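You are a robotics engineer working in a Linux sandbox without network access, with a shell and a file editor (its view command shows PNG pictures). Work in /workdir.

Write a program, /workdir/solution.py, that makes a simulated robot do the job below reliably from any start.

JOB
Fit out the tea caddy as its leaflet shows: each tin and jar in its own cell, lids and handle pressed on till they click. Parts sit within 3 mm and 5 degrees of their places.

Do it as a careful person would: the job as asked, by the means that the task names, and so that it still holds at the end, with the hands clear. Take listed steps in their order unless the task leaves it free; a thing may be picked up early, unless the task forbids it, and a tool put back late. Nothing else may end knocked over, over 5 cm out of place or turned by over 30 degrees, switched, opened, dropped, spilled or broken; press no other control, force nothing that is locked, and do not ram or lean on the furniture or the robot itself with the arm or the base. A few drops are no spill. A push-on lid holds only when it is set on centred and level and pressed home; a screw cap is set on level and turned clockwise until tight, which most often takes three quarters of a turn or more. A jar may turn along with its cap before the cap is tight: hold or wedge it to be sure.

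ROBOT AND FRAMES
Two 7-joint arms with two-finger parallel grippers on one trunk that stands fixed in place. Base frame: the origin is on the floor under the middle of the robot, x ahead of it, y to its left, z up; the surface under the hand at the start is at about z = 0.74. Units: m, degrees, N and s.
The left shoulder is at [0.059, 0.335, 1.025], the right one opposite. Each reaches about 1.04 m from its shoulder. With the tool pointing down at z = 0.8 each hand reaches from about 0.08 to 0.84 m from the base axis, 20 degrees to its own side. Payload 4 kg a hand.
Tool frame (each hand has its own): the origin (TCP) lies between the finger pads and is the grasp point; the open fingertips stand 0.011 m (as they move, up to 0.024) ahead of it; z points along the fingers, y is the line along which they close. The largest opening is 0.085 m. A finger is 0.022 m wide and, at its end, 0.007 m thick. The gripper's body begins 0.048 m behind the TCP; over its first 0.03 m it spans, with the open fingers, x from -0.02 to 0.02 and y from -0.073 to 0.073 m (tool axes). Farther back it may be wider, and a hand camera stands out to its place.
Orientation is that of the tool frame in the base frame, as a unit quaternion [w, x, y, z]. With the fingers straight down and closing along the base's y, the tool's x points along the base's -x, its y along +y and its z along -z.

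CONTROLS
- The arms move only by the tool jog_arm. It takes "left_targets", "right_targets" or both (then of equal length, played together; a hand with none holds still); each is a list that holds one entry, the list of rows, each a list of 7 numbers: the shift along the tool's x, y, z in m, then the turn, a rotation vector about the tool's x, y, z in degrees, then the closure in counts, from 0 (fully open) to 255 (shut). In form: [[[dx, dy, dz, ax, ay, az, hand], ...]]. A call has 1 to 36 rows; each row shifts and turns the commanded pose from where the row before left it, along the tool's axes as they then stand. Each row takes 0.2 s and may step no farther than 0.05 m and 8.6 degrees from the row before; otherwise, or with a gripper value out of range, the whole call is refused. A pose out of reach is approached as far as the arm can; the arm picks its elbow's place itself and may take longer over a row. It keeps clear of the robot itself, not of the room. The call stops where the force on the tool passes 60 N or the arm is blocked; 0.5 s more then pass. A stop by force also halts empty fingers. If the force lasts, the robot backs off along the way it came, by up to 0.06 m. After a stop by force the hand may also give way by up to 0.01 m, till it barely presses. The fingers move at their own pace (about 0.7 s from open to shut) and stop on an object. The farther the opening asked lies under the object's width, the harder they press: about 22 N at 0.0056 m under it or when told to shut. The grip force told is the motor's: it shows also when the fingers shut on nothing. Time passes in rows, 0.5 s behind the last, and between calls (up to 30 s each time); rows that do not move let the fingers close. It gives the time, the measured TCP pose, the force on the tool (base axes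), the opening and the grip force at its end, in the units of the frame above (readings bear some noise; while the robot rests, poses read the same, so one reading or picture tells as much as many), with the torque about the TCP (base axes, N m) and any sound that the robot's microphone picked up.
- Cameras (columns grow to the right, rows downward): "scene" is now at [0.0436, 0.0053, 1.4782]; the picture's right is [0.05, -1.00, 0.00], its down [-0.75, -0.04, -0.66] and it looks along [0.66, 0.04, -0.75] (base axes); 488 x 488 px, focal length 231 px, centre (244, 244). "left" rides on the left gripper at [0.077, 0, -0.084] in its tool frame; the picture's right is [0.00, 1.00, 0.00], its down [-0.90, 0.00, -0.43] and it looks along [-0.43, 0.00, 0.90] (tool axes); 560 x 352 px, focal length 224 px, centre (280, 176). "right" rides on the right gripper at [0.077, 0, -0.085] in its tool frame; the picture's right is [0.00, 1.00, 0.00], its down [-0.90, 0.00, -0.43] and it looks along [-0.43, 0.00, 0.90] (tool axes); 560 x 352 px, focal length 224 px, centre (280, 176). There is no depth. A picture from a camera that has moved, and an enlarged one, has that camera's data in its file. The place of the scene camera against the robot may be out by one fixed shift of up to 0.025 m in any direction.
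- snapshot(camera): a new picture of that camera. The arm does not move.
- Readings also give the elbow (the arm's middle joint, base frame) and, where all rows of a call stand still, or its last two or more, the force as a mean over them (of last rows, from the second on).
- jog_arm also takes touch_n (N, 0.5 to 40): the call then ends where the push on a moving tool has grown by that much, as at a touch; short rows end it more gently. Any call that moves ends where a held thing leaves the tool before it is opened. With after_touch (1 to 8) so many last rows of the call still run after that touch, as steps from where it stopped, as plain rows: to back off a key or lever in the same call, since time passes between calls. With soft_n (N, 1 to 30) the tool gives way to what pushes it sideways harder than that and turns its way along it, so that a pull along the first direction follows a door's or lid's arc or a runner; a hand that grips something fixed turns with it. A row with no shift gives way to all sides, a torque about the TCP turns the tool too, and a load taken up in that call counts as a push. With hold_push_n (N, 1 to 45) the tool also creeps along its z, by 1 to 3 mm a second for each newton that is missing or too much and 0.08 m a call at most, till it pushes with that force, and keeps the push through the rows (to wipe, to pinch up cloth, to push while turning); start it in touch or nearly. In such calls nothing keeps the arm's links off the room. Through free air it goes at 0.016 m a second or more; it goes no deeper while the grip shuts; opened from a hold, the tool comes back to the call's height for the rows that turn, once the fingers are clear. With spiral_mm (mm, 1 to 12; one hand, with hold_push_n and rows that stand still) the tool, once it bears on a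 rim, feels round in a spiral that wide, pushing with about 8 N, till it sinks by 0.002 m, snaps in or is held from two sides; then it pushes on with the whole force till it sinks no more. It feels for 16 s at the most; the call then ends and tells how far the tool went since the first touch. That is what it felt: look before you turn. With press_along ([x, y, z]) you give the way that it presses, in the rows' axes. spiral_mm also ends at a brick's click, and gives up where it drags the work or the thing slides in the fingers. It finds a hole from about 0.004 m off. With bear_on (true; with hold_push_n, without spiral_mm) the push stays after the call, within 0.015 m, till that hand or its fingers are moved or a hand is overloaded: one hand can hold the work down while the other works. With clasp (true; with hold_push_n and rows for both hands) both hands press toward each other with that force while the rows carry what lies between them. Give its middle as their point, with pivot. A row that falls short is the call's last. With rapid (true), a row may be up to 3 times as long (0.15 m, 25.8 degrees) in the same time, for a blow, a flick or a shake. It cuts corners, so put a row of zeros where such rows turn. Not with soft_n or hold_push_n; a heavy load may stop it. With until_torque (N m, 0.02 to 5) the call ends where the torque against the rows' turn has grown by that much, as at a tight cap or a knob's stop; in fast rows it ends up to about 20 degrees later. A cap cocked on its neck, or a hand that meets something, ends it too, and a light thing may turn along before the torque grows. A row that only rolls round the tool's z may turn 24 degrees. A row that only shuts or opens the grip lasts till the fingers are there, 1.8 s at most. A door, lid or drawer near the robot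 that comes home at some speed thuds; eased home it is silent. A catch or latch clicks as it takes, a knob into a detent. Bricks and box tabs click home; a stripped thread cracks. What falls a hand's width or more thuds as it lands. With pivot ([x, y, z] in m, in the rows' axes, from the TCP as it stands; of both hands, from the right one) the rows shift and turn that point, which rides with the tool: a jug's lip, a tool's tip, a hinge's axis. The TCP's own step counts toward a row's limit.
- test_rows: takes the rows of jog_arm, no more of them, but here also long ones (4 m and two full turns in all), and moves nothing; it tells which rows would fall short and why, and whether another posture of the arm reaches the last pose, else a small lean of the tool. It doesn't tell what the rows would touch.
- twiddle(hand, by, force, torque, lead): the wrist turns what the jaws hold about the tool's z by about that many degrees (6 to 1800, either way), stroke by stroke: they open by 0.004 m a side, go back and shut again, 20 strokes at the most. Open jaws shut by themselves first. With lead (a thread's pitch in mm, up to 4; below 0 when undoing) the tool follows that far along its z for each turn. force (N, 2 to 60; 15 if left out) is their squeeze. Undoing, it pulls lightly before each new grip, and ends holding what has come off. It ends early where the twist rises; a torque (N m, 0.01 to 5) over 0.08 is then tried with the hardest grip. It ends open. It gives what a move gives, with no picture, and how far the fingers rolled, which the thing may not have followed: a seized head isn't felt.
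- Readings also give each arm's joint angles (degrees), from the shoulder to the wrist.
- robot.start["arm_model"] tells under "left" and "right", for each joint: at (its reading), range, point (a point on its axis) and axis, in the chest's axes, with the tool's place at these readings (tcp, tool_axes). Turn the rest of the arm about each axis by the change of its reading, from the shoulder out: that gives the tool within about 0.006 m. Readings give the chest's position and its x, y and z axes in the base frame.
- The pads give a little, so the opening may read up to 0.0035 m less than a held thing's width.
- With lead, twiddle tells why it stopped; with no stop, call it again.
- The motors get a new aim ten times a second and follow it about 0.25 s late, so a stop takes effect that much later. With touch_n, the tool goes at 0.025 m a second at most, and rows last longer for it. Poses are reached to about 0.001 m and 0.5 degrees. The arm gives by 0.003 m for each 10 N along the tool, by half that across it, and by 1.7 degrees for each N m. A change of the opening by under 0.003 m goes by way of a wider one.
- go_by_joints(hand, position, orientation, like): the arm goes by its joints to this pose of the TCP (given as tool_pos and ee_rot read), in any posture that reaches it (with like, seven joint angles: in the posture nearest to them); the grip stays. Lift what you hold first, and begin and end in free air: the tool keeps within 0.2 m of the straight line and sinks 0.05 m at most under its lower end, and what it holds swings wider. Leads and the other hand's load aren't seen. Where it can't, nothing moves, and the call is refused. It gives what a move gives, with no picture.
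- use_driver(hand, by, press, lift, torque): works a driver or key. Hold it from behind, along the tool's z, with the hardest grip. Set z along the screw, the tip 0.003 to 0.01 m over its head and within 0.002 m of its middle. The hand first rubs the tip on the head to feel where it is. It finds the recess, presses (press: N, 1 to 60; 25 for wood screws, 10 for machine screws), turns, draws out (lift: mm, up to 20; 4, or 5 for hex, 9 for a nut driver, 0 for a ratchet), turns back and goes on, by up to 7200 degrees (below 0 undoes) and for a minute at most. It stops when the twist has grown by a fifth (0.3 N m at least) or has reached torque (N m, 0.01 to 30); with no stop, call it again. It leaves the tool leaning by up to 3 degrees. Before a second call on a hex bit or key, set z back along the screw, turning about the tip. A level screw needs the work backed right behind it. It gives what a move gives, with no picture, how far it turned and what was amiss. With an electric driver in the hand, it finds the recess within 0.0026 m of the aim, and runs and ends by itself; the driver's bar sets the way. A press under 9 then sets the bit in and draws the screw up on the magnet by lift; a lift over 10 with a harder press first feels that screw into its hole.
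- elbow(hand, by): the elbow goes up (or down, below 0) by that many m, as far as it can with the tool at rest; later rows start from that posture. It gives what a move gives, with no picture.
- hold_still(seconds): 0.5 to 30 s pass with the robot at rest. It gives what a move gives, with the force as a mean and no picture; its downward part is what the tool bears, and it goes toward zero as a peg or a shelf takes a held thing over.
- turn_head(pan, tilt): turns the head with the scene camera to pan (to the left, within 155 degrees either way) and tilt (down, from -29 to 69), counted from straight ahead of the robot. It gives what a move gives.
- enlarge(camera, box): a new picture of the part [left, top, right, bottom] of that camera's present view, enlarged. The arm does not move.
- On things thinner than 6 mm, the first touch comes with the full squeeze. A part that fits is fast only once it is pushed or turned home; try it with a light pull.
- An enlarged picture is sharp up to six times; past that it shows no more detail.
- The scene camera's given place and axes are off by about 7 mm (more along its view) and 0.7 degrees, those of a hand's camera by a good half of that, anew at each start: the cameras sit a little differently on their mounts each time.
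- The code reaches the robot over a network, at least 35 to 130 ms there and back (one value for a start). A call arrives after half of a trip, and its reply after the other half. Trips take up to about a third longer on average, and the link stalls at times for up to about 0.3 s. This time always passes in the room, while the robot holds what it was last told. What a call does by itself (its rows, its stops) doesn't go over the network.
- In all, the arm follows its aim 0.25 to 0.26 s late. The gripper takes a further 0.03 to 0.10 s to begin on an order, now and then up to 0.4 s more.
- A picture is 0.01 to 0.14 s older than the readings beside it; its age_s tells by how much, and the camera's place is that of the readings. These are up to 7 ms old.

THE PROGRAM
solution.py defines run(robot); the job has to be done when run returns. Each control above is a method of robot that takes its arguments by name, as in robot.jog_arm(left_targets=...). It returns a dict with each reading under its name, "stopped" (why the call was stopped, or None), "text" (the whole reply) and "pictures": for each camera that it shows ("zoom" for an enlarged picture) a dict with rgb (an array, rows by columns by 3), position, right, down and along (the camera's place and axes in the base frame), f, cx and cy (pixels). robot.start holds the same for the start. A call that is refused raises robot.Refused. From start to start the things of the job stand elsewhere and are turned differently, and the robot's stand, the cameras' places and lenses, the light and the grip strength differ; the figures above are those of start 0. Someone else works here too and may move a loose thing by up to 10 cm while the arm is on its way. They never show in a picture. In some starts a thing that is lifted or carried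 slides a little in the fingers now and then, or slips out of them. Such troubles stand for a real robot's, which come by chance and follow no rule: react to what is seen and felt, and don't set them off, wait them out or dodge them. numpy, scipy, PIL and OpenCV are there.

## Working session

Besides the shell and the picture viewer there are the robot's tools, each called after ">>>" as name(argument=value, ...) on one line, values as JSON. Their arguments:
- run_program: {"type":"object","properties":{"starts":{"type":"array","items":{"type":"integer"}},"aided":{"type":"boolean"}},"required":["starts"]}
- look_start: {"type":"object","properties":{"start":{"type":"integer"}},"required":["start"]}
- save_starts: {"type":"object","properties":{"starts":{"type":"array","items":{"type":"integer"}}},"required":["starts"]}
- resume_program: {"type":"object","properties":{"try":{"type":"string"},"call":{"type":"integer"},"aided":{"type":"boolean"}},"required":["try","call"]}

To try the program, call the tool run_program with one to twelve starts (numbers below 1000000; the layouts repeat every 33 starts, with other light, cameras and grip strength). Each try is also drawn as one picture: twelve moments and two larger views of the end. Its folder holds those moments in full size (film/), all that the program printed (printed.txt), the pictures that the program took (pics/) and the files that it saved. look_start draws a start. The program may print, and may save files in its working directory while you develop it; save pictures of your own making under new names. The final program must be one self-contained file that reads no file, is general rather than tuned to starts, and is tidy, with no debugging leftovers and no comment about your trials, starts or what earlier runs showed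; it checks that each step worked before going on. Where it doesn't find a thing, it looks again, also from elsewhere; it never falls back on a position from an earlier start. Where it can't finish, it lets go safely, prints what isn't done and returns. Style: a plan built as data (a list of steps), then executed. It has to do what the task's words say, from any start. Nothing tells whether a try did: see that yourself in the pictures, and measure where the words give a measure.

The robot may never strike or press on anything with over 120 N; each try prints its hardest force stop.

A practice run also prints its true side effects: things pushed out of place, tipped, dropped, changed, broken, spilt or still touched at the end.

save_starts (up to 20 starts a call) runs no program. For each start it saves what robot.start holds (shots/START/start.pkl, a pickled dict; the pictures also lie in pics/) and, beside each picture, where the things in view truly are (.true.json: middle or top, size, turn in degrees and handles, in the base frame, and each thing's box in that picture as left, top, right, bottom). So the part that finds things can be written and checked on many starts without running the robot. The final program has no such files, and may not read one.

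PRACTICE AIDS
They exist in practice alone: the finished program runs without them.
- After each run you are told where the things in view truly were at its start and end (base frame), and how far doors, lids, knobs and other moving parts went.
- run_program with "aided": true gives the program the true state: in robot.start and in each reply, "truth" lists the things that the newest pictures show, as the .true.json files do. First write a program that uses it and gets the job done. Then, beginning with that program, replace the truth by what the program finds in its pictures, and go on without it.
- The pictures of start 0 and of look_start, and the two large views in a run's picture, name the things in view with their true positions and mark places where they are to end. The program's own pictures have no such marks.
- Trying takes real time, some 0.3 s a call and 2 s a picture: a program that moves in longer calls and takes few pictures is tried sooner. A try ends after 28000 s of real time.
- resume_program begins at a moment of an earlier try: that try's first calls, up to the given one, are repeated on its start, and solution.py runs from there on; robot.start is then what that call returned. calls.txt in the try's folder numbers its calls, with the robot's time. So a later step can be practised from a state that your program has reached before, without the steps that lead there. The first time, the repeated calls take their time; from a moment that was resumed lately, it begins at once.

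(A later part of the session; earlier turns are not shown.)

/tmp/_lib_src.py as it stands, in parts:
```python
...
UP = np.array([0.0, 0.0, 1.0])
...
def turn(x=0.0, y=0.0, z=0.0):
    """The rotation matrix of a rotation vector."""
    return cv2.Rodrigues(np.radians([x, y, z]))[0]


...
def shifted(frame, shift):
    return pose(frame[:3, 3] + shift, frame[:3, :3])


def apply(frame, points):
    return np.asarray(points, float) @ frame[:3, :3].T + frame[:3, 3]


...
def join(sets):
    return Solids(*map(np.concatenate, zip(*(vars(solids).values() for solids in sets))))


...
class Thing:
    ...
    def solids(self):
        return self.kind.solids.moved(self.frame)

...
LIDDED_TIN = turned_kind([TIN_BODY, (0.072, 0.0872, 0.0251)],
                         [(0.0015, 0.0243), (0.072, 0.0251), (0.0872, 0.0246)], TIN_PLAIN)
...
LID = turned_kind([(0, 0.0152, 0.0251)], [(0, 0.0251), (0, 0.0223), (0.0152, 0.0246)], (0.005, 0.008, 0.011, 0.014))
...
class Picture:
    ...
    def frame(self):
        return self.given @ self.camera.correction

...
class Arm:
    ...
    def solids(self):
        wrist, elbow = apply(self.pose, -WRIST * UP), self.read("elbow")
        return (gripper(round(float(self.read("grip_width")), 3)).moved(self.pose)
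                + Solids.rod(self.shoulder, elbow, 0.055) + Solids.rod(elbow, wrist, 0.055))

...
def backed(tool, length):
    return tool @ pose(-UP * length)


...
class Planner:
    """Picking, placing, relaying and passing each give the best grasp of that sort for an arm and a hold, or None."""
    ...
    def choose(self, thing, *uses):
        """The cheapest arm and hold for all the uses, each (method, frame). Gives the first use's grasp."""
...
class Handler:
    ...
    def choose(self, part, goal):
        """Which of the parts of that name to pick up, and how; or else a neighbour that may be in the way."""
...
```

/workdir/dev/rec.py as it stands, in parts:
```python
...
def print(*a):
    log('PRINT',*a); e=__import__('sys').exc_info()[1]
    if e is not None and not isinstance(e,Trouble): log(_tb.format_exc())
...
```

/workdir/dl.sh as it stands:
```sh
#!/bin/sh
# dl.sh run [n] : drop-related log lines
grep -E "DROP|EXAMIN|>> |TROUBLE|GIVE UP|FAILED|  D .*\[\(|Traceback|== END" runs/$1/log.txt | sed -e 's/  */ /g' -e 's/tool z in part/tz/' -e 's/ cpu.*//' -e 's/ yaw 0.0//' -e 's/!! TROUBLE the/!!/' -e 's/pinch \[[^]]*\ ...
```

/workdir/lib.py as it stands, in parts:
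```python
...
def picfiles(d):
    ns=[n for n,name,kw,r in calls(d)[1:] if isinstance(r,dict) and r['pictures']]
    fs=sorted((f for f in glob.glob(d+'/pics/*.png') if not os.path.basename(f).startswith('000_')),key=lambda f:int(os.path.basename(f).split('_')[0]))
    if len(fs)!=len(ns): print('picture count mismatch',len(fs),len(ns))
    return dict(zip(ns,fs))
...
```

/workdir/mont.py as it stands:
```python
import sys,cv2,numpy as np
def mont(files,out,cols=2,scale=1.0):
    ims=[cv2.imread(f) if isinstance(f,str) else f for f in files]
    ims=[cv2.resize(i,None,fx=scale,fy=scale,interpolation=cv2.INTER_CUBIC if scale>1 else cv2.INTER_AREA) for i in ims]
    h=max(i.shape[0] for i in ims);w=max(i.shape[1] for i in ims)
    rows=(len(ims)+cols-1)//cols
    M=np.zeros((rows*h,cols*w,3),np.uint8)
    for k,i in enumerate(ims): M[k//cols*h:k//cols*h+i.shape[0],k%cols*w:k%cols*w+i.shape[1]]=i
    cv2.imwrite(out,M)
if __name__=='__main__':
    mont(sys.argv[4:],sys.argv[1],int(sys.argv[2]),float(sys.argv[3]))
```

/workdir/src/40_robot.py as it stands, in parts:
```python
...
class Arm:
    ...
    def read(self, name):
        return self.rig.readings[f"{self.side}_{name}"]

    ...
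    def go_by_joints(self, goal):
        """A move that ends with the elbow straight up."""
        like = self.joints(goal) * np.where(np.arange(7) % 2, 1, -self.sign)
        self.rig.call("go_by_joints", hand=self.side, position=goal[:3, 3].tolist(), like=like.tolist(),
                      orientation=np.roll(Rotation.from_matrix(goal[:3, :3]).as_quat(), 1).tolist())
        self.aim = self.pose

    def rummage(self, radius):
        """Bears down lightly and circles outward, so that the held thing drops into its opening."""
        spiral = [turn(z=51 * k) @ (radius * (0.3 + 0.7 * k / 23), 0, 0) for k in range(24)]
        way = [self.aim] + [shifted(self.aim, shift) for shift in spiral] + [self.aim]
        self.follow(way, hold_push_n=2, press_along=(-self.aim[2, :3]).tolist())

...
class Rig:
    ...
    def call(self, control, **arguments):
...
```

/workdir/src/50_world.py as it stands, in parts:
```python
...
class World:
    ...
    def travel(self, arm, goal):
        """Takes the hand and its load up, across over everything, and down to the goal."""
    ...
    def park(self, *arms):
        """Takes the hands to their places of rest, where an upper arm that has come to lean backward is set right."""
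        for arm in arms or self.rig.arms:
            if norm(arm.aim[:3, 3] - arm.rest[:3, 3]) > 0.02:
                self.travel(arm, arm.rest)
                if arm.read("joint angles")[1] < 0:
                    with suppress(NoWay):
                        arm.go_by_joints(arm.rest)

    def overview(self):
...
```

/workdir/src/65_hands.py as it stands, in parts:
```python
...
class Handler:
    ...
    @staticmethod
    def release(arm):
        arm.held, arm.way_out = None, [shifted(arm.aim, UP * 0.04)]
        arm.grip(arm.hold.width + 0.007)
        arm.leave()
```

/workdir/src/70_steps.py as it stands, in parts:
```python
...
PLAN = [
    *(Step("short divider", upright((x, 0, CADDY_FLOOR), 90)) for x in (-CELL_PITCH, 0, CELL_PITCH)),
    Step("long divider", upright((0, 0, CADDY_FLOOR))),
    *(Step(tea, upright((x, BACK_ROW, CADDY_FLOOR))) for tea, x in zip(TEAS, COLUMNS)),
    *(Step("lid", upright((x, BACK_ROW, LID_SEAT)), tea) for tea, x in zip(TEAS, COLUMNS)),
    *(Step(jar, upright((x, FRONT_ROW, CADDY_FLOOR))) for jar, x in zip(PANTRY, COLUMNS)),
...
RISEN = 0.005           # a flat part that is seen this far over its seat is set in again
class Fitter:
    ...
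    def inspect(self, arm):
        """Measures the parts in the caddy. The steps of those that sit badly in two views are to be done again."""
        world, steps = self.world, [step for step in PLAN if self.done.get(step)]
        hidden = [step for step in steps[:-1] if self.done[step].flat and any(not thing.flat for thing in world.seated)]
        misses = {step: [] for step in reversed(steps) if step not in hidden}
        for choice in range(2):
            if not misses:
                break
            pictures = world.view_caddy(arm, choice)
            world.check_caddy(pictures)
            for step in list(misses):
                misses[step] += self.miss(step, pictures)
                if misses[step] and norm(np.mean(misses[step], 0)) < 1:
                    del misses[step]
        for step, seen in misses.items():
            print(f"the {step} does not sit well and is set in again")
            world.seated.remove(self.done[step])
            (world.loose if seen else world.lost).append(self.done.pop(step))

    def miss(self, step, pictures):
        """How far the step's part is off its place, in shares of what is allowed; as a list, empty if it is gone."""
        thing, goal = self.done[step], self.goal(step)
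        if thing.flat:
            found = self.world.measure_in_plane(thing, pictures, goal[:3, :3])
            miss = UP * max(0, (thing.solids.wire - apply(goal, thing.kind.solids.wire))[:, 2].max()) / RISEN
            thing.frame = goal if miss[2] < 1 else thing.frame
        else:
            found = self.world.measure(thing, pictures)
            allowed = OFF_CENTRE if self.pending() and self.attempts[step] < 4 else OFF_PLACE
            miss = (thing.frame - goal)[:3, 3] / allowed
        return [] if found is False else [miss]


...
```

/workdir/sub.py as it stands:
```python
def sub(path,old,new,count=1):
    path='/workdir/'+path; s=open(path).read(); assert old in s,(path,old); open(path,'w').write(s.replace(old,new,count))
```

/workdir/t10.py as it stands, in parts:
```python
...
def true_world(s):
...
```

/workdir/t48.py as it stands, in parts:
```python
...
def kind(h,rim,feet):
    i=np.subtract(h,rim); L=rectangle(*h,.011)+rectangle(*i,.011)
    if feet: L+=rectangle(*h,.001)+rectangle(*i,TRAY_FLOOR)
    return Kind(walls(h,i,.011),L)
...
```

```bash
cd /workdir; python - <<'E'
from sub import sub
sub('src/50_world.py','''        """Takes the hands to their places of rest, where an upper arm that has come to lean backward is set right."""
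        for arm in arms or self.rig.arms:
            if norm(arm.aim[:3, 3] - arm.rest[:3, 3]) > 0.02:
                self.travel(arm, arm.rest)
                if arm.read("joint angles")[1] < 0:
                    with suppress(NoWay):
                        arm.go_by_joints(arm.rest)
''','''        for arm in arms or self.rig.arms:
            if norm(arm.aim[:3, 3] - arm.rest[:3, 3]) > 0.02:
                self.travel(arm, arm.rest)
                arm.right_elbow()
''')
sub('src/40_robot.py','''    def rummage(self, radius):''','''    def straighten_up(self):
        """Sets right an elbow that has wandered aside, or an upper arm that has come to lean backward."""
        _, slope, swivel = self.read("joint angles")[:3]
        if slope < 0 or abs(swivel) > 45:
            with suppress(NoWay):
                self.rig.call("elbow", hand=self.side, by=0.2)
                self.go_by_joints(self.aim)

    def rummage(self, radius):''')
sub('src/50_world.py','arm.right_elbow()','arm.straighten_up()')
E
./dl.sh 028_start125 70; cat dev/drop.py dev/_cfg.py
```

```text
 DROP SD foot [606.9 449.1 798.2]
!! SD slipped out of the hand
 D detect [('SD', [605.0, 448.0, 766.0], 0, 'err [ 1.3 -2.2 -0.1] yaw -0.1 lean 0.0/0')] lost []
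 >> pick left cost 2.6  tz [0.0, -0.0, -1.0] at [605.3 447.8 791.5]
 >> pick left cost 2.5  tz [0.0, -0.0, -1.0] at [605.4 509.5 791.5]
 DROP SD foot [604.9 509.6 805.3]
!! SD slipped out of the hand
 D detect [('SD', [605.0, 508.0, 766.0], 0, 'err [ 1.3 -2.2 -0.1] yaw -0.2 lean 0.0/0')] lost []
 >> pick left cost 2.5  tz [0.0, -0.0, -1.0] at [605.3 507.8 791.5]
 >> pick left cost 2.5  tz [0.0, -0.0, -1.0] at [605.6 568.6 791.5]
 >> pick left cost 16.6  tz [0.83, -0.0, -0.56] at [697.5 493.1 789.8]
 >> put_down left cost 3.2  tz [0.83, 0.0, -0.56] at [628.1 493.3 805.2]
 >> pick left cost 1.7  tz [0.0, -0.0, -1.0] at [621.2 538. 806.5]
 DROP LD foot [625.9 508.4 813.7]
!! LD slipped out of the hand
 EXAMINE LD [647. 516.9 762.4] 90 err [ 1. -0.1 -0.6] yaw -0.2 lean 90.0/90
 EXAMINED [645.3 516.8 762.4] 90 err [-0.7 -0.2 -0.6] yaw -0.3 lean 90.0/90
 D detect_fallen [('LD', [645.0, 517.0, 762.0], 90, 'err [-0.7 -0.2 -0.6] yaw -0.3 lean 90.0/90')] lost []
 >> pick left cost 15.0  tz [-0.26, -0.97, -0.0] at [633.9 602.3 785.8]
 >> hand_over left cost 0.8  tz [-0.26, -0.97, 0.0] at [ 600. 0. 1000.]
!! TROUBLE no free way for the left hand
 >> pick right cost 1.0  tz [0.0, -0.0, -1.0] at [557.1 89.1 764.1]
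 >> put_down right cost 0.2  tz [0.0, -0.0, -1.0] at [329.1 9.7 764.1]
      3 !! TROUBLE no grip on the SD is free
!! GIVE UP 1 SD
 >> pick right cost 1.2  tz [0.0, -0.0, -1.0] at [ 729.1 -229.3 817.5]
 DROP black tea foot [ 728.5 -229.2 797.3]
!! black tea slipped out of the hand
 EXAMINE black tea [ 674.5 -141.8 769.3] 90 err [ 6.5 1.2 -0.7] lean 90.0/90
 EXAMINED [ 666.6 -142. 769.3] 90 err [-1.4 1. -0.7] lean 90.0/90
 D detect_fallen [('black tea', [667.0, -142.0, 769.0], 90, 'err [-1.4 1. -0.7] lean 90.0/90')] lost []
 >> pick left cost 8.5  tz [-0.87, -0.0, -0.5] at [ 637. -144.7 782.7]
 >> pick left cost 1.2  tz [0.0, -0.0, -1.0] at [706.2 77.6 812.5]
 >> pick right cost 2.7  tz [-0.41, -0.0, -0.91] at [ 523.8 -338.2 815.1]
 >> pick left cost 1.0  tz [0.0, -0.0, -1.0] at [451.7 -70.1 812.5]
 >> pick left cost 2.8  tz [0.0, -0.0, -1.0] at [328.2 9. 764.1]
 DROP lid foot [374.3 113.9 868.8]
!! lid slipped out of the hand
 D detect [('lid', [383.0, 134.0, 748.0], 0, 'err [ 0.4 -0. -0.4] lean 0.0/0')] lost []
 >> pick right cost 2.8  tz [0.21, -0.0, -0.98] at [383.4 130.9 765.9]
 >> pick right cost 2.6  tz [0.21, -0.0, -0.98] at [716.6 -66.5 770.9]
 DROP lid foot [718.3 -64.9 782.5]
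!! lid slipped out of the hand
 D detect [('lid', [719.0, -68.0, 753.0], 0, 'err [-1.3 -0.5 -0.4] lean 0.0/0')] lost []
 >> pick right cost 2.6  tz [0.21, -0.0, -0.98] at [715.6 -68.3 770.9]
 >> pick left cost 2.4  tz [0.0, -0.0, -1.0] at [ 432.7 -194.5 764.1]
 DROP lid foot [ 444.4 -155.4 848.6]
!! lid slipped out of the hand
 D detect [('lid', [448.0, -138.0, 748.0], 0, 'err [-1. 0.2 -0.4] lean 0.0/0')] lost []
 >> pick left cost 2.4  tz [0.0, -0.0, -1.0] at [ 448. -137.8 764.1]
 >> pick right cost 1.2  tz [0.21, -0.0, -0.98] at [430.8 253.3 847.9]
 >> pick right cost 3.7  tz [0.41, -0.0, -0.91] at [ 676.8 -335.5 766.8]
 DROP lid foot [ 681.7 -329.9 770.4]
!! lid slipped out of the hand
 D detect [('lid', [678.0, -337.0, 748.0], 0, 'err [-1.6 0.8 -0.4] lean 0.0/0')] lost []
 >> pick right cost 3.7  tz [0.41, -0.0, -0.91] at [ 675.3 -331.9 766.8]
 >> pick right cost 3.6  tz [0.59, -0.0, -0.81] at [863.5 -97.2 822.1]
 >> pick right cost 1.0  tz [0.0, -0.0, -1.0] at [432.4 195.1 829.9]
 >> pick right cost 3.3  tz [0.41, -0.0, -0.91] at [ 831.5 -201.9 822.4]
 >> pick left cost 1.9  tz [0.0, -0.0, -1.0] at [449.4 70.4 819.9]
 >> pick left cost 2.1  tz [0.0, -0.0, -1.0] at [565.4 -77.8 824.9]
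 >> pick left cost 1.7  tz [-0.21, -0.0, -0.98] at [494.9 254.1 847.9]
 >> pick right cost 3.1  tz [0.0, -0.0, -1.0] at [430.8 197.5 829.9]
 >> pick left cost 1.5  tz [0.0, -0.17, -0.98] at [739.1 506.7 894.2]
PRINT FAILED [1]
== END 1014 1255.6

# ---- development: let parts fall on purpose
DROP_PARTS=None; DROP_ROWS=(5,24); DROP_SHARE=1.0; SKIP=()
_rng=None; _due={}; _dropped=set(); _cur=[None]
_targets=Arm.targets; _follow=Arm.follow; _pick=Handler.pick
def pick(self,thing,grasp):
    global _rng
    if _rng is None: _rng=np.random.default_rng(int(abs(self.rig.robot.start['right_tool_pos'][0])*1e4)+int(self.world.caddy.frame[0,3]*1e6))
    _pick(self,thing,grasp); _due.clear()
    if _cur[0] not in _dropped and (DROP_PARTS is None or _cur[0] in DROP_PARTS) and _rng.random()<DROP_SHARE:
        _due[grasp.arm]=int(_rng.integers(*DROP_ROWS))
Handler.pick=pick
def follow(self,way,**o):
    self._inject=None
    if self in _due and self.held and not o and len(way)<=37:
        n=len(way)-1
        if _due[self]<n:
            k=_due.pop(self); _dropped.add(_cur[0]); log('   DROP',self.held.name,'foot',(way[k]@self.hold.frame)[:3,3]*1000)
            cut=way[:k+4]; cut=cut+[cut[-1]]*(k+4-len(cut)); self._inject=k
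            self.rig.call('jog_arm',**self.targets(cut)); self._inject=None; self.aim=self.pose
            return _follow(self,[self.aim]*2)
        _due[self]-=n
    elif o: _due.pop(self,None)
    return _follow(self,way,**o)
def targets(self,way):
    t=_targets(self,way); k=getattr(self,'_inject',None)
    if k is not None:
        for row in t[self.side+'_targets'][0][k:]: row[6]=int(np.interp(self.hold.width+.012,[0,0.0185,0.049,0.0686,FULL_OPENING],[255,200,110,50,0]))
    return t
Arm.follow=follow; Arm.targets=targets
def _run(robot):
    f=Fitter(robot); attempts=f.attempts; troubled=False; failed=[]
    for k in SKIP: f.done[PLAN[k]]=None
    while f.pending():
        step=f.pending()[0]; k=_cur[0]=PLAN.index(step); attempts[step]+=1
        if attempts[step]>5 or (step.onto and f.base(step) is f.world.caddy):
            log('!! GIVE UP',k,step); failed.append(k); f.done[step]=None
            if not f.world.first_scene: break
            try:
                f.withdraw()
                if any(a.held for a in f.rig.arms): break
            except Exception: log(_tb.format_exc())
            f.world.lost.clear(); continue
        try:
            if not f.world.first_scene: f.world.survey()
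            elif troubled: f.recover()
            troubled=False; f.carry_out(step)
        except Trouble as t: print(f'{step}: {t}'); troubled=True
    f.withdraw(); print('FAILED',failed)
DROP_SHARE=0.35; DROP_ROWS=(3,13)
```

```bash
cd /workdir; awk '/>> hand_over/{p=1} /GIVE UP/{exit} p' runs/028_start125/log.txt | grep -v "jog\|enlarge" | grep -v "M  \(lid\|.* tea\|co\|sug\|hon\|hand\)" | cut -c1-210 | head -60
```

```text
   >> hand_over left cost 0.8 pinch [80.  0. 20.] tool z in part [-0.26, -0.97, 0.0] at [ 600.    0. 1000.] cpu 85
   M held long divider True [0.85, 0.96] d [1.2 0.1 1.1] [ 0.8  0.4 -0.1] err [-1.  -0.5  0.4] yaw -0.5 lean 49.1/48
   M held long divider True [0.97, 1.0] d [-0.2  0.   0.1] [-0.  -0.1  0.1] err [-1.4 -0.5  0.4] yaw -0.4 lean 49.0/48
   M  caddy True [0.97, 0.97] d [-1.2  0.5  0. ] [ 0.  0. -0.] err [-1.1  0.5 -0.1] yaw 0.1 lean 0.0/0
288 snapshot {'camera': 'right'} 
!! TROUBLE no free way for the left hand
   M  caddy True [0.98, 0.98] d [ 1.1 -0.3  0. ] [-0.  0. -0.] err [-0.1  0.2 -0.1] yaw 0.1 lean 0.0/0
   M held long divider True [0.94, 0.94] d [ 0.2 -0.1 -0.2] [-0.1  0.1 -0. ] err [-1.6  0.5  0.3] yaw 0.2 lean 0.2/0
   M  caddy True [1.0, 1.0] d [-0.  -0.2  0. ] [ 0.  0. -0.] err [-1.2  0.2 -0.1] yaw 0.1 lean 0.0/0
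294 snapshot {'camera': 'right'} 
   M  caddy True [0.99, 0.98] d [ 1. -0.  0.] [ 0.  0. -0.] err [-0.2  0.2 -0.1] yaw 0.1 lean 0.0/0
   M held long divider True [0.92, 0.92] d [-0.1 -0.2  0.3] [ 0.   0.1 -0.1] err [-1.1 -0.1  0.1] yaw 0.1 lean 0.3/0
   PRESS long divider True [ 0.9 -0.2  0.2] []
   M  caddy True [1.0, 1.0] d [0.4 0.  0. ] [ 0.   0.  -0.1] err [-0.8  0.2 -0.1] yaw 0.0 lean 0.0/0
   M  long divider True [1.0, 0.97] d [-0.   0.2  0.2] [-0.  0.  0.] err [-1.8 -0.5  0.1] yaw 0.0 lean 0.0/0
   M  short divider None [] d [0. 0. 0.] [ 0. -0.  0.] err [-0.9 -0.8 -0.1] yaw 0.0 lean 0.0/0
   M  short divider True [0.7, 1.0] d [-0.1  2.2 -1.1] [11.4  0.9 -0.2] err [-0.9  2.4 -1.2] yaw -0.3 lean 11.4/0
   M  short divider True [0.94, 0.96] d [ 0.3 -0.5 -0.4] [ 0.2 -0.   0. ] err [-0.5 -0.2 -0.5] yaw 0.1 lean 0.2/0
   M  caddy True [0.94, 0.94] d [-0.   0.6  0. ] [-0.  -0.   0.1] err [-0.8  0.9 -0.1] yaw 0.1 lean 0.0/0
   M  short divider True [0.28, 1.0] d [ 1.1 -2.4 -0.1] [-11.7  -0.5   0. ] err [ 0.2  0.6 -1.3] yaw -0.1 lean 0.5/0
PRINT the short divider does not sit well and is set in again
   OFF 
== STEP 1 short divider call 312 t 412.5 cpu 87
   >> pick right cost 1.0 pinch [0. 0. 9.] tool z in part [0.0, -0.0, -1.0] at [557.1  89.1 764.1] cpu 88
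316 snapshot {'camera': 'right'} 
   M  short divider True [1.0, 0.89] d [ 0.7 -0.4 -0. ] [-0.   0.  -0.1] err [-0.1  0.4 -0.1] yaw 0.1 lean 0.0/0
   >> put_down right cost 0.2 pinch [0. 0. 9.] tool z in part [0.0, -0.0, -1.0] at [329.1   9.7 764.1] cpu 88
   M held lid True [0.86, 0.93] d [0.2 1.4 1.5] [ 1. -1.  0.] err [-0.5  0.8  0.6] yaw 0.0 lean 1.3/0
!! TROUBLE no grip on the short divider is free
PRINT short divider: no grip on the short divider is free
== RECOVER call 333
   M  caddy True [0.95, 0.95] d [ 0.8 -0.9 -0. ] [-0. -0.  0.] err [-0.  -0.  -0.1] yaw 0.2 lean 0.0/0
   M  short divider True [0.98, 0.98] d [ 0.3 -0.6 -0. ] [-0. -0. -0.] err [ 0.2 -0.2 -0.1] yaw 0.0 lean 0.0/0
== STEP 1 short divider call 342 t 443.0 cpu 92
!! TROUBLE no grip on the short divider is free
PRINT short divider: no grip on the short divider is free
== RECOVER call 342
   M  caddy True [0.95, 0.95] d [ 0. -0. -0.] [-0. -0. -0.] err [-0.  -0.  -0.1] yaw 0.2 lean 0.0/0
   M  short divider True [0.98, 0.98] d [ 0. -0. -0.] [-0. -0.  0.] err [ 0.2 -0.2 -0.1] yaw 0.1 lean 0.0/0
== STEP 1 short divider call 348 t 443.0 cpu 96
!! TROUBLE no grip on the short divider is free
PRINT short divider: no grip on the short divider is free
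```

```bash
cd /workdir; python - <<'E'
from sub import sub
sub('src/70_steps.py','''        hidden = [step for step in steps[:-1] if self.done[step].flat and any(not thing.flat for thing in world.seated)]
        misses = {step: [] for step in reversed(steps) if step not in hidden}
''','''        covered = [step for step in steps if self.done[step].flat and step.part != steps[-1].part]
        misses = {step: [] for step in reversed(steps) if step not in covered}
''')
sub('src/70_steps.py','''            miss = UP * max(0, (thing.solids.wire - apply(goal, thing.kind.solids.wire))[:, 2].max()) / RISEN
            thing.frame = goal if miss[2] < 1 else thing.frame
''','''            risen = (thing.solids.wire - apply(goal, thing.kind.solids.wire))[:, 2].max() > RISEN
            miss, thing.frame = UP * risen, thing.frame if risen else goal
''')
E
cat > t60.py <<'E'
# can each seated round thing be re-centred at each later stage?
from t10 import *
for s in map(int,sys.argv[1:]):
    w=true_world(s); pl=Planner(w); out=[]
    w.loose=[t for t in w.loose if t.kind is not LID]
    for k,step in enumerate(PLAN):
        goal=w.caddy.frame@step.place
        if step.onto: next(t for t in w.seated if t.name==step.onto).kind=LIDDED_TIN
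        else:
            t=next(t for t in w.loose if t.name==step.part); w.loose.remove(t); t.frame=goal; w.seated.append(t)
        if k in (7,9,11,13,15,16):
            bad=[]
            for t in w.seated:
                if not t.flat:
                    f=shifted(t.frame,turn(z=s*77+k*31)[:,0]*.0025)
                    if not pl.choose(t,(pl.picking,f),(pl.placing,t.frame)): bad.append(t.name[:3])
            out.append(f'{k}:{",".join(bad)}')
    print(s,*out,flush=True)
E
cat lib.py | head -20; (python t60.py 0 1 2 3 4 5 6 7 & python t60.py 8 9 10 11 12 13 14 15; wait); grep -h "M  \(short\|long\|handle\)" runs/027*/log.txt runs/028*/log.txt runs/022*/log.txt | grep -c .; grep -h "does not sit well" runs/02[2-8]*/log.txt | sort | uniq -c
```

```text
"""offline access to the source parts and to recorded runs"""
import glob,pickle,os,json,sys
_src=''.join(open(f).read() for f in sorted(glob.glob('/workdir/src/*.py')))
open('/tmp/_lib_src.py','w').write(_src)
exec(compile(_src,'/tmp/_lib_src.py','exec'))
from mont import mont
np.set_printoptions(precision=4,suppress=True,linewidth=170)
def rundir(r): return r if os.path.isdir(str(r)) else glob.glob(f'/workdir/runs/{int(r):03d}_*')[0]
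def calls(r):
    d=rundir(r); f=open(d+'/calls.pkl','rb'); out=[]
    while True:
        try: out.append(pickle.load(f))
        except EOFError: return out
@lru_cache(None)
def picfiles(d):
    ns=[n for n,name,kw,r in calls(d)[1:] if isinstance(r,dict) and r['pictures']]
    fs=sorted((f for f in glob.glob(d+'/pics/*.png') if not os.path.basename(f).startswith('000_')),key=lambda f:int(os.path.basename(f).split('_')[0]))
    if len(fs)!=len(ns): print('picture count mismatch',len(fs),len(ns))
    return dict(zip(ns,fs))
def with_rgb(d,n,r):
8 7: 9: 11: 13: 15: 16:bla,gre,min,lem,cof,coc,sug
0 7: 9: 11: 13: 15: 16:bla,gre,min,lem,coc,sug,hon
9 7: 9: 11: 13: 15: 16:bla,gre,min,coc,sug,hon
1 7: 9: 11: 13: 15: 16:gre,min,lem,cof,coc,sug
10 7: 9: 11: 13: 15: 16:bla,gre,min,lem,coc,sug
2 7: 9: 11: 13: 15: 16:bla,gre,min,lem,coc,sug
11 7: 9: 11: 13: 15: 16:bla,gre,min,lem,coc,sug
3 7: 9: 11: 13: 15: 16:bla,gre,min,lem,coc,sug,hon
12 7: 9: 11: 13: 15: 16:bla,gre,min,lem,coc,sug,hon
4 7: 9: 11: 13: 15: 16:bla,gre,min,coc,sug,hon
5 7: 9: 11: 13: 15: 16:bla,gre,min,lem,coc,sug
13 7: 9: 11: 13: 15: 16:bla,gre,min,lem,coc,sug
6 7: 9: 11: 13: 15: 16:bla,gre,min,lem,coc,sug
14 7: 9: 11: 13: 15: 16:gre,min,lem,cof,coc,sug
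15 7: 9: 11: 13: 15: 16:bla,gre,min,lem,cof,coc,sug
7 7: 9: 11: 13: 15: 16:bla,gre,min,lem,coc,sug
962
     26 PRINT the black tea does not sit well and is set in again
      1 PRINT the cocoa does not sit well and is set in again
      8 PRINT the coffee does not sit well and is set in again
     19 PRINT the green tea does not sit well and is set in again
      1 PRINT the handle does not sit well and is set in again
      1 PRINT the honey does not sit well and is set in again
     21 PRINT the lemon tea does not sit well and is set in again
     19 PRINT the mint tea does not sit well and is set in again
      1 PRINT the short divider does not sit well and is set in again
      3 PRINT the sugar does not sit well and is set in again
```

```bash
cd /workdir; diff -r old/src_028 src; grep -l "the handle does not sit" runs/02[2-8]*/log.txt
```

```text
diff -r old/src_028/40_robot.py src/40_robot.py
195a196,203
>     def straighten_up(self):
>         """Sets right an elbow that has wandered aside, or an upper arm that has come to lean backward."""
>         _, slope, swivel = self.read("joint angles")[:3]
>         if slope < 0 or abs(swivel) > 45:
>             with suppress(NoWay):
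>                 self.rig.call("elbow", hand=self.side, by=0.2)
>                 self.go_by_joints(self.aim)
> 
diff -r old/src_028/50_world.py src/50_world.py
150d149
<         """Takes the hands to their places of rest, where an upper arm that has come to lean backward is set right."""
154,156c153
<                 if arm.read("joint angles")[1] < 0:
<                     with suppress(NoWay):
<                         arm.go_by_joints(arm.rest)
---
>                 arm.straighten_up()
diff -r old/src_028/70_steps.py src/70_steps.py
168,169c168,169
<         hidden = [step for step in steps[:-1] if self.done[step].flat and any(not thing.flat for thing in world.seated)]
<         misses = {step: [] for step in reversed(steps) if step not in hidden}
---
>         covered = [step for step in steps if self.done[step].flat and step.part != steps[-1].part]
>         misses = {step: [] for step in reversed(steps) if step not in covered}
189,190c189,190
<             miss = UP * max(0, (thing.solids.wire - apply(goal, thing.kind.solids.wire))[:, 2].max()) / RISEN
<             thing.frame = goal if miss[2] < 1 else thing.frame
---
>             risen = (thing.solids.wire - apply(goal, thing.kind.solids.wire))[:, 2].max() > RISEN
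>             miss, thing.frame = UP * risen, thing.frame if risen else goal
runs/028_start118/log.txt
```

```bash
cd /workdir; grep -B22 -A45 "the handle does not sit" runs/028_start118/log.txt | grep -v "enlarge" | cut -c1-190 | grep -v "M  \(.* tea\|co\|sug\|hon\|lid\)"
```

```text
1469 2194.8 jog l 1  [0.6029, 0.108, 0.9268] F [0.5, -0.9, -0.2] w 0.02  
1470 2195.5 jog l 1  [0.603, 0.1081, 0.9269] F [-0.4, 0.8, -0.1] w 0.02  
1471 2197.3 jog l 6 {'touch_n': 2} [0.6028, 0.1078, 0.9144] F [0.7, -0.4, -1.2] w 0.02  
1472 2200.6 jog l 14 {'touch_n': 25} [0.6029, 0.1073, 0.9014] F [-3.7, 3.7, 21.0] w 0.02  {'heard': 'snap'}
   PRESS handle True [-0.3 -0.8 -2. ] ['snap']
1473 2202.0 jog l 1  [0.6028, 0.1073, 0.9014] F [0.3, 0.0, 0.5] w 0.0266  
1474 2203.8 jog l 6  [0.6027, 0.1069, 0.9286] F [0.1, 0.6, -0.9] w 0.0266  {'heard': 'pop'}
1476 2207.4 jog l 15  [0.6315, 0.1392, 0.9997] F [0.6, 0.3, 0.0] w 0.0266  
   M  caddy True [0.83, 0.84] d [-0.1 -0.7  0. ] [ 0.  0. -0.] err [-0.8  0.  -0.1] yaw -0.1 lean 0.0/0
   M  handle True [0.29, 0.46] d [ -8.6   1.3 -10.9] [ -2.2 -11.6  -0.8] 
1479 2211.6 jog l 13  [0.6136, 0.0296, 0.9988] F [0.2, 0.6, 0.1] w 0.0266  
   M  caddy True [0.94, 0.94] d [ 0.5 -0.2  0. ] [-0.   0.   0.1] err [-0.3 -0.1 -0.1] yaw -0.1 lean 0.0/0
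   M  handle None [0.18, 0.34] d [0. 0. 0.] [ 0.  0. -0.] 
PRINT the handle does not sit well and is set in again
   OFF green 1.0 black 0.7 coffe 0.6 mint  0.9 cocoa 1.0 sugar 1.1 honey 0.3
== STEP 16 handle call 1480 t 2211.6 cpu 704
   >> pick left cost 1.0 pinch [  0.   0. 135.] tool z in part [0.0, -0.0, -1.0] at [544.5  98.1 899.9] cpu 704
1481 2213.2 jog l 1  [0.6135, 0.0296, 0.9992] F [0.8, -0.4, 0.2] w 0.0401  
1483 2215.4 jog l 8  [0.5214, 0.1024, 1.0068] F [0.2, -0.5, -0.9] w 0.0401  
   M  handle False [0.26, 0.31] d [0. 0. 0.] [ 0.  0. -0.] 
!! TROUBLE the handle is not as it was
PRINT handle: the handle is not as it was
== RECOVER call 1484
1486 2218.8 jog l 11  [0.453, 0.48, 1.0697] F [-0.6, 0.5, -0.2] w 0.0401  
   M  caddy True [0.96, 0.96] d [-0.2  0.2 -0. ] [-0.  0. -0.] err [-0.5  0.1 -0.1] yaw -0.1 lean 0.0/0
   D detect [] lost ['handle'] cpu 0
   D detect [] lost ['handle'] cpu 0
1493 2225.4 jog l 1  [0.453, 0.4792, 1.0696] F [-0.2, 0.3, 0.0] w 0.085  
1494 2226.2 jog r 1  [0.4503, -0.4807, 1.069] F [-0.2, -0.5, 0.1] w 0.0849  
   EXAMINE handle [590.3  32.5 774.7] 101 
1496 2261.2 jog l 22  [0.5734, -0.0317, 0.9249] F [-0.6, -0.3, 0.5] w 0.085  
1499 2264.3 jog l 12  [0.5874, 0.0347, 0.9391] F [-0.9, -0.1, 0.4] w 0.085  
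1502 2267.4 jog l 12  [0.6362, 0.0795, 0.9245] F [-0.5, -0.2, -0.1] w 0.085  
   EXAMINED [599.3  29.8 769.2] 108  cpu 766
   D detect_fallen [('handle', [599.0, 30.0, 769.0], 108, '')] lost [] cpu 56
== STEP 16 handle call 1503 t 2267.4 cpu 766
   >> pick left cost 18.4 pinch [-32.   0. 135.] tool z in part [0.0, -0.97, 0.24] at [585.4 -37.9 771.3] cpu 768
1504 2292.3 jog l 1  [0.6362, 0.0797, 0.9245] F [0.5, 0.1, -0.8] w 0.0296  
1506 2294.1 jog l 6  [0.5873, -0.0448, 0.8802] F [0.7, 0.3, 0.0] w 0.0296  
1507 2294.9 jog l 1  [0.5873, -0.0449, 0.8816] F [0.5, 0.5, 0.2] w 0.0296  
1508 snapshot {'camera': 'left'} 
   M  handle True [0.78, 0.78] d [-0.1 -0.7 -0. ] [-0.  0.  0.] 
1509 2296.4 jog l 2  [0.5859, -0.0407, 0.8105] F [0.3, -0.1, 0.8] w 0.0296  
1510 snapshot {'camera': 'left'} 
   M  handle True [0.75, 0.75] d [-0.1  0.2 -0. ] [ 0.   0.  -0.2] 
1511 2297.7 jog l 1  [0.5859, -0.04, 0.8011] F [0.4, -0.5, -0.4] w 0.0296  
```

```bash
cd /workdir; awk '/== STEP 16/{p=1} p' runs/028_start118/log.txt | grep -v "enlarge\|jog" | cut -c1-190 | grep -v "M  \(.* tea\|co\|sug\|hon\|lid\)" | head -80; grep -c "pop" runs/02[2-8]*/log.txt | grep -v ":0"
```

```text
== STEP 16 handle call 1403 t 2063.5 cpu 617
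   >> pick left cost 1.4 pinch [  0.   0. 135.] tool z in part [0.0, -0.0, -1.0] at [740.4 358.3 894.4] cpu 617
   M  handle True [0.66, 0.81] d [ 1.2  5.6 -0. ] [-0.  -1.  -0.1] 
   M  handle True [0.81, 0.83] d [ 0.6 -0.5  0. ] [-0.   0.   0.1] 
   DROP handle foot [699.7 321.  865.4]
!! TROUBLE the handle slipped out of the hand
PRINT handle: the handle slipped out of the hand
== RECOVER call 1423
   M  caddy True [0.99, 0.99] d [-1.9 -0.3 -0. ] [ 0.   0.  -0.3] err [-0.5  0.9 -0.1] yaw -0.2 lean 0.0/0
   D detect [] lost ['handle'] cpu 0
   D detect [] lost ['handle'] cpu 0
   EXAMINE handle [614.8 308.4 770.2] 88 
   EXAMINED [614.7 309.7 769. ] 87  cpu 698
   D detect_fallen [('handle', [615.0, 310.0, 769.0], 87, '')] lost [] cpu 74
== STEP 16 handle call 1444 t 2141.8 cpu 698
   >> pick left cost 18.8 pinch [ 32.   0. 135.] tool z in part [0.0, -0.97, -0.24] at [540.6 308.1 792.5] cpu 698
1448 snapshot {'camera': 'left'} 
   M  handle True [0.75, 0.81] d [-0.1  0.7 -1.1] [-0.4 -0.9  0.2] 
1450 snapshot {'camera': 'left'} 
   M  handle True [0.73, 0.73] d [-0.3 -0.2 -0. ] [-0.  0.  0.] 
1461 snapshot {'camera': 'left'} 
   M  caddy None [] d [0. 0. 0.] [ 0. -0.  0.] err [-0.5  0.9 -0.1] yaw -0.2 lean 0.0/0
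   M  caddy True [1.0, 1.0] d [-0.  0.  0.] [-0. -0. -0.] err [-0.6  0.9 -0.1] yaw -0.2 lean 0.0/0
1463 snapshot {'camera': 'left'} 
   M  caddy True [0.99, 0.99] d [ 0.1 -0.   0. ] [-0.  0. -0.] err [-0.4  0.9 -0.1] yaw -0.2 lean 0.0/0
   M held handle True [0.83, 0.84] d [0.4 0.9 0.2] [-0.6 -0.  -0. ] 
1466 snapshot {'camera': 'left'} 
   M  caddy True [0.98, 0.98] d [-0.1  0.8 -0. ] [0.  0.  0.1] err [-0.7  1.7 -0.1] yaw -0.1 lean 0.0/0
1467 snapshot {'camera': 'left'} 
   M  caddy True [1.0, 0.99] d [ 0.1 -0.7  0. ] [-0.  -0.  -0.1] err [-0.6  1.  -0.1] yaw -0.2 lean 0.0/0
   M held handle True [0.82, 0.87] d [-0.2  0.8 -0.5] [ 0.5 -0.2  0.1] 
   PRESS handle True [-0.3 -0.8 -2. ] ['snap']
   M  caddy True [0.83, 0.84] d [-0.1 -0.7  0. ] [ 0.  0. -0.] err [-0.8  0.  -0.1] yaw -0.1 lean 0.0/0
   M  handle True [0.29, 0.46] d [ -8.6   1.3 -10.9] [ -2.2 -11.6  -0.8] 
   M  caddy True [0.94, 0.94] d [ 0.5 -0.2  0. ] [-0.   0.   0.1] err [-0.3 -0.1 -0.1] yaw -0.1 lean 0.0/0
   M  handle None [0.18, 0.34] d [0. 0. 0.] [ 0.  0. -0.] 
PRINT the handle does not sit well and is set in again
   OFF green 1.0 black 0.7 coffe 0.6 mint  0.9 cocoa 1.0 sugar 1.1 honey 0.3
== STEP 16 handle call 1480 t 2211.6 cpu 704
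   >> pick left cost 1.0 pinch [  0.   0. 135.] tool z in part [0.0, -0.0, -1.0] at [544.5  98.1 899.9] cpu 704
   M  handle False [0.26, 0.31] d [0. 0. 0.] [ 0.  0. -0.] 
!! TROUBLE the handle is not as it was
PRINT handle: the handle is not as it was
== RECOVER call 1484
   M  caddy True [0.96, 0.96] d [-0.2  0.2 -0. ] [-0.  0. -0.] err [-0.5  0.1 -0.1] yaw -0.1 lean 0.0/0
   D detect [] lost ['handle'] cpu 0
   D detect [] lost ['handle'] cpu 0
   EXAMINE handle [590.3  32.5 774.7] 101 
   EXAMINED [599.3  29.8 769.2] 108  cpu 766
   D detect_fallen [('handle', [599.0, 30.0, 769.0], 108, '')] lost [] cpu 56
== STEP 16 handle call 1503 t 2267.4 cpu 766
   >> pick left cost 18.4 pinch [-32.   0. 135.] tool z in part [0.0, -0.97, 0.24] at [585.4 -37.9 771.3] cpu 768
1508 snapshot {'camera': 'left'} 
   M  handle True [0.78, 0.78] d [-0.1 -0.7 -0. ] [-0.  0.  0.] 
1510 snapshot {'camera': 'left'} 
   M  handle True [0.75, 0.75] d [-0.1  0.2 -0. ] [ 0.   0.  -0.2] 
   >> hand_over left cost 2.8 pinch [-32.   0. 135.] tool z in part [0.0, -0.97, 0.24] at [ 600.    0. 1000.] cpu 769
1524 snapshot {'camera': 'left'} 
   M held handle True [0.76, 0.74] d [ 0.2  0.5 -0.1] [ 0.1 -0.   0. ] 
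   M held handle True [0.87, 0.94] d [ 1.4  0.  -1.8] [-0.9  0.4  0.6] 
   M  caddy True [0.96, 0.95] d [2.5 0.4 0. ] [-0.  -0.   0.3] err [ 2.   0.5 -0.1] yaw 0.2 lean 0.0/0
1542 snapshot {'camera': 'right'} 
   M  caddy True [0.89, 0.89] d [-2.4 -0.2  0. ] [ 0.  -0.  -0.3] err [-0.3  0.3 -0.1] yaw -0.1 lean 0.0/0
   M held handle True [0.71, 0.81] d [ 3.3 -0.9  1.5] [-0.6  0.7 -0.2] 
   M  caddy True [1.0, 0.99] d [-0.6 -0.5 -0. ] [ 0.  0. -0.] err [ 1.5 -0.  -0.1] yaw 0.2 lean 0.0/0
1549 snapshot {'camera': 'right'} 
   M  caddy True [0.84, 0.84] d [-2.  -0.1  0. ] [ 0.  -0.  -0.3] err [-0.5 -0.1 -0.1] yaw -0.1 lean 0.0/0
   M held handle True [0.77, 0.79] d [-0.   0.1  0.1] [0.  0.2 0.1] 
   PRESS handle True [ 0.8  0.  -0.9] ['snap']
   M  caddy True [0.9, 0.9] d [-0.5  0.4  0. ] [-0.  0.  0.] err [ 1.   0.4 -0.1] yaw 0.2 lean 0.0/0
   M  handle True [0.85, 0.89] d [ 0.6 -0.1 -0.1] [-0.  -0.1 -0. ] 
   OFF green 0.8 black 0.7 coffe 2.6 mint  1.6 cocoa 0.1 sugar 1.1 honey 0.3
PRINT FAILED [7, 8, 9, 11]
== END 1563 2368.4 cpu 775 real 3008 MB 339
runs/028_start118/log.txt:1
```

```bash
cd /workdir; python - <<'E'
from sub import sub
sub('src/65_hands.py','''    def release(arm):
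        arm.held, arm.way_out = None, [shifted(arm.aim, UP * 0.04)]
''','''    def release(arm):
        """Opens and leaves upward; or backward, where one finger lies under the thing."""
        under = abs(arm.aim[2, 1]) > 0.1
        arm.held, arm.way_out = None, [backed(arm.aim, 0.04) if under else shifted(arm.aim, UP * 0.04)]
''')
E
for r in 117 119 123 124; do echo "## $r"; grep -n "no grip on the short\|EXAMINED\|== STEP\|DROP" runs/028_start$r/log.txt | awk '{a[NR]=$0} /no grip/&&!d{d=1; for(i=NR-5;i<=NR;i++)print a[i]}' | cut -c1-150; done; cat t36.py
```

```text
## 117
79:== STEP 1 short divider call 80 t 135.3 cpu 34
95:   DROP short divider foot [592.8 280.6 845.1]
139:   EXAMINED [592.6 241.9 747.4] 90 err [-0.4 -0.1  0.4] yaw -0.0 lean 90.0/90 cpu 56
141:== STEP 1 short divider call 119 t 188.6 cpu 56
189:== STEP 2 short divider call 157 t 244.6 cpu 58
190:!! TROUBLE no grip on the short divider is free
## 119
141:== STEP 1 short divider call 114 t 179.1 cpu 59
157:   DROP short divider foot [607.4 469.8 791.2]
201:   EXAMINED [604.3 493.2 755.4] 114 err [-0.7 -1.8 -1.6] yaw -0.2 lean 113.9/121 cpu 78
203:== STEP 1 short divider call 151 t 222.1 cpu 78
273:== STEP 2 short divider call 208 t 311.9 cpu 82
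274:!! TROUBLE no grip on the short divider is free
## 123
82:== STEP 1 short divider call 83 t 127.0 cpu 34
100:   DROP short divider foot [595.7 292.1 846.5]
144:   EXAMINED [587.8 304.1 747.4] 90 err [-0.2  0.1  0.4] yaw -0.6 lean 90.0/90 cpu 56
146:== STEP 1 short divider call 124 t 176.3 cpu 56
195:== STEP 2 short divider call 162 t 225.8 cpu 59
196:!! TROUBLE no grip on the short divider is free
## 124
187:== STEP 2 short divider call 149 t 218.1 cpu 60
205:   DROP short divider foot [533.4 247.8 881.1]
246:   EXAMINED None cpu 77
254:   EXAMINED [540.7 248.2 748.3] 110 err [-0.3  0.2 -0.7] yaw 0.5 lean 109.9/110 cpu 82
256:== STEP 2 short divider call 196 t 282.3 cpu 82
257:!! TROUBLE no grip on the short divider is free
# montage of pictures: t36.py run call call ...
from lib import *
d='runs/'+sys.argv[1]; F=picfiles(d); ims=[]
for a in sys.argv[2:]:
    if ':' in a: d='runs/'+a.split(':')[0]; F=picfiles(d); a=a.split(':')[1]
    n=min((k for k in F if k>=int(a))); im=cv2.imread(F[n]); s=400/im.shape[0]; im=cv2.resize(im,None,fx=s,fy=s,interpolation=cv2.INTER_AREA); cv2.putText(im,str(n),(4,18),0,.6,(0,255,255),2); ims.append(im)
rows=[[]]
for im in ims:
    if sum(i.shape[1] for i in rows[-1])+im.shape[1]>1300: rows.append([])
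    rows[-1].append(im)
R=[np.hstack(r) for r in rows]; W=max(r.shape[1] for r in R); cv2.imwrite('v/a.png',np.vstack([np.pad(r,((0,0),(0,W-r.shape[1]),(0,0))) for r in R]))
```

```bash
cd /workdir; cat > t61.py <<'E'
from lib import *
a=[]
for run,n in (('028_start117',119),('028_start119',151),('028_start123',124),('028_start124',196)):
    F=picfiles('runs/'+run); ks=[k for k in F if k<=n][-2:]; a+= [f'{run}:{k}' for k in ks]
print(*a)
E
python t36.py 028_start117 $(python t61.py)
```

```text
(no output)
```

View /workdir/v/a.png

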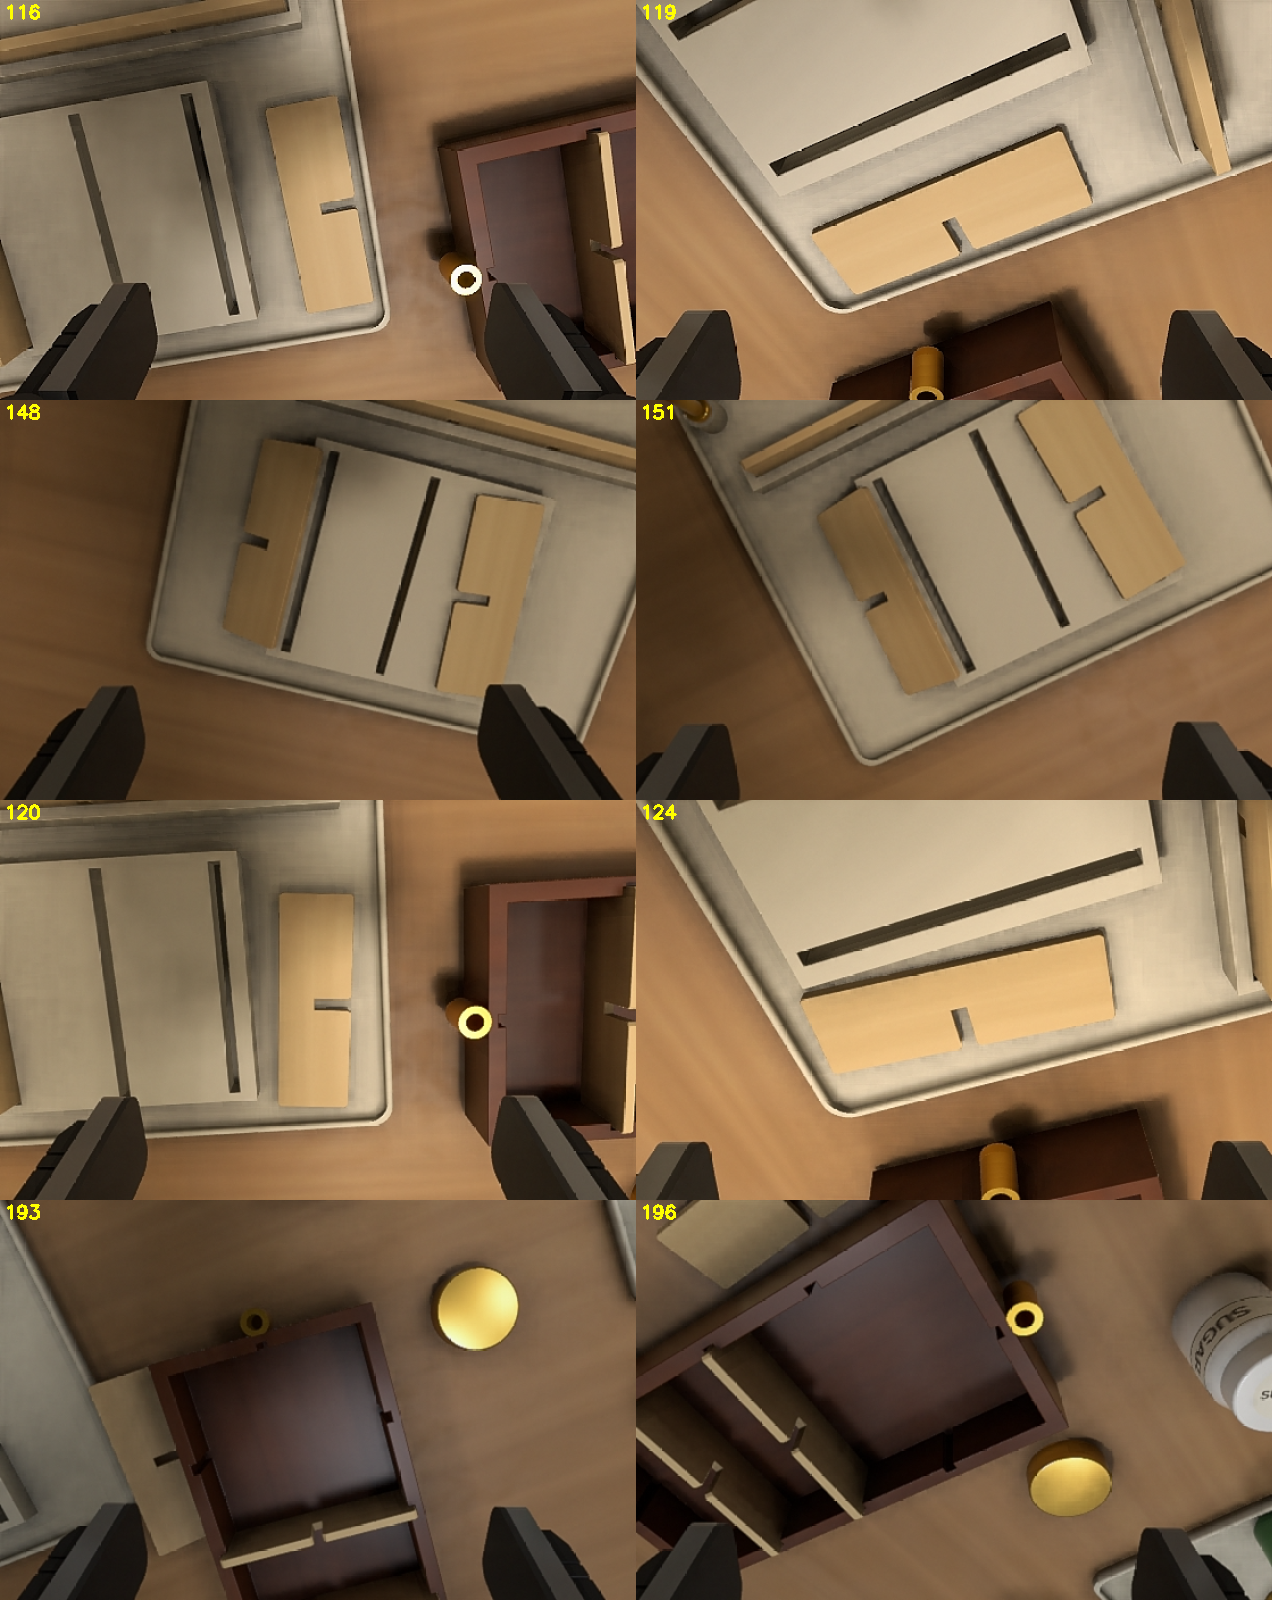

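```bash
cd /workdir; for f in runs/0{16,17,18,19,20,21,22,23,24,25,26,27}_*/log.txt; do if ! grep -q "DROP" $f; then n=$(grep -c "== STEP" $f); s=$(grep "PRINT.*slipped" $f | sed -e 's/PRINT .*: the //' -e 's/ slipped.*//' | tr '\n' ','); [ $n -gt 10 ] && echo "$f $n $s"; fi; done 2>/dev/null | sed -e 's/runs.//' -e 's/.log.txt//' | column -c 200; cat ft.py | head -30
```

```text
from lib import *
c=calls('runs/'+sys.argv[1]); side=sys.argv[2]; np.set_printoptions(precision=2)
for n in eval(sys.argv[3]):
    _,name,kw,r=c[n]
    if side+'_force' not in r or name!='jog_arm': continue
    R=Rotation.from_quat(np.roll(r[side+'_ee_rot'],-1)).as_matrix(); h,t=heading_and_swing(pose(rotation=R))
    print(n,{k:v for k,v in kw.items() if k in('touch_n','hold_push_n')},(np.array(r[side+'_tool_pos'])*1000).round(1),round(h,1),t[:2],'F',r[side+'_force'],'T',r[side+'_wrist_torque'],[ (k,str(v)[:60]) for k,v in r.items() if 'mean' in k or 'push' in k])bash: column: command not found
```

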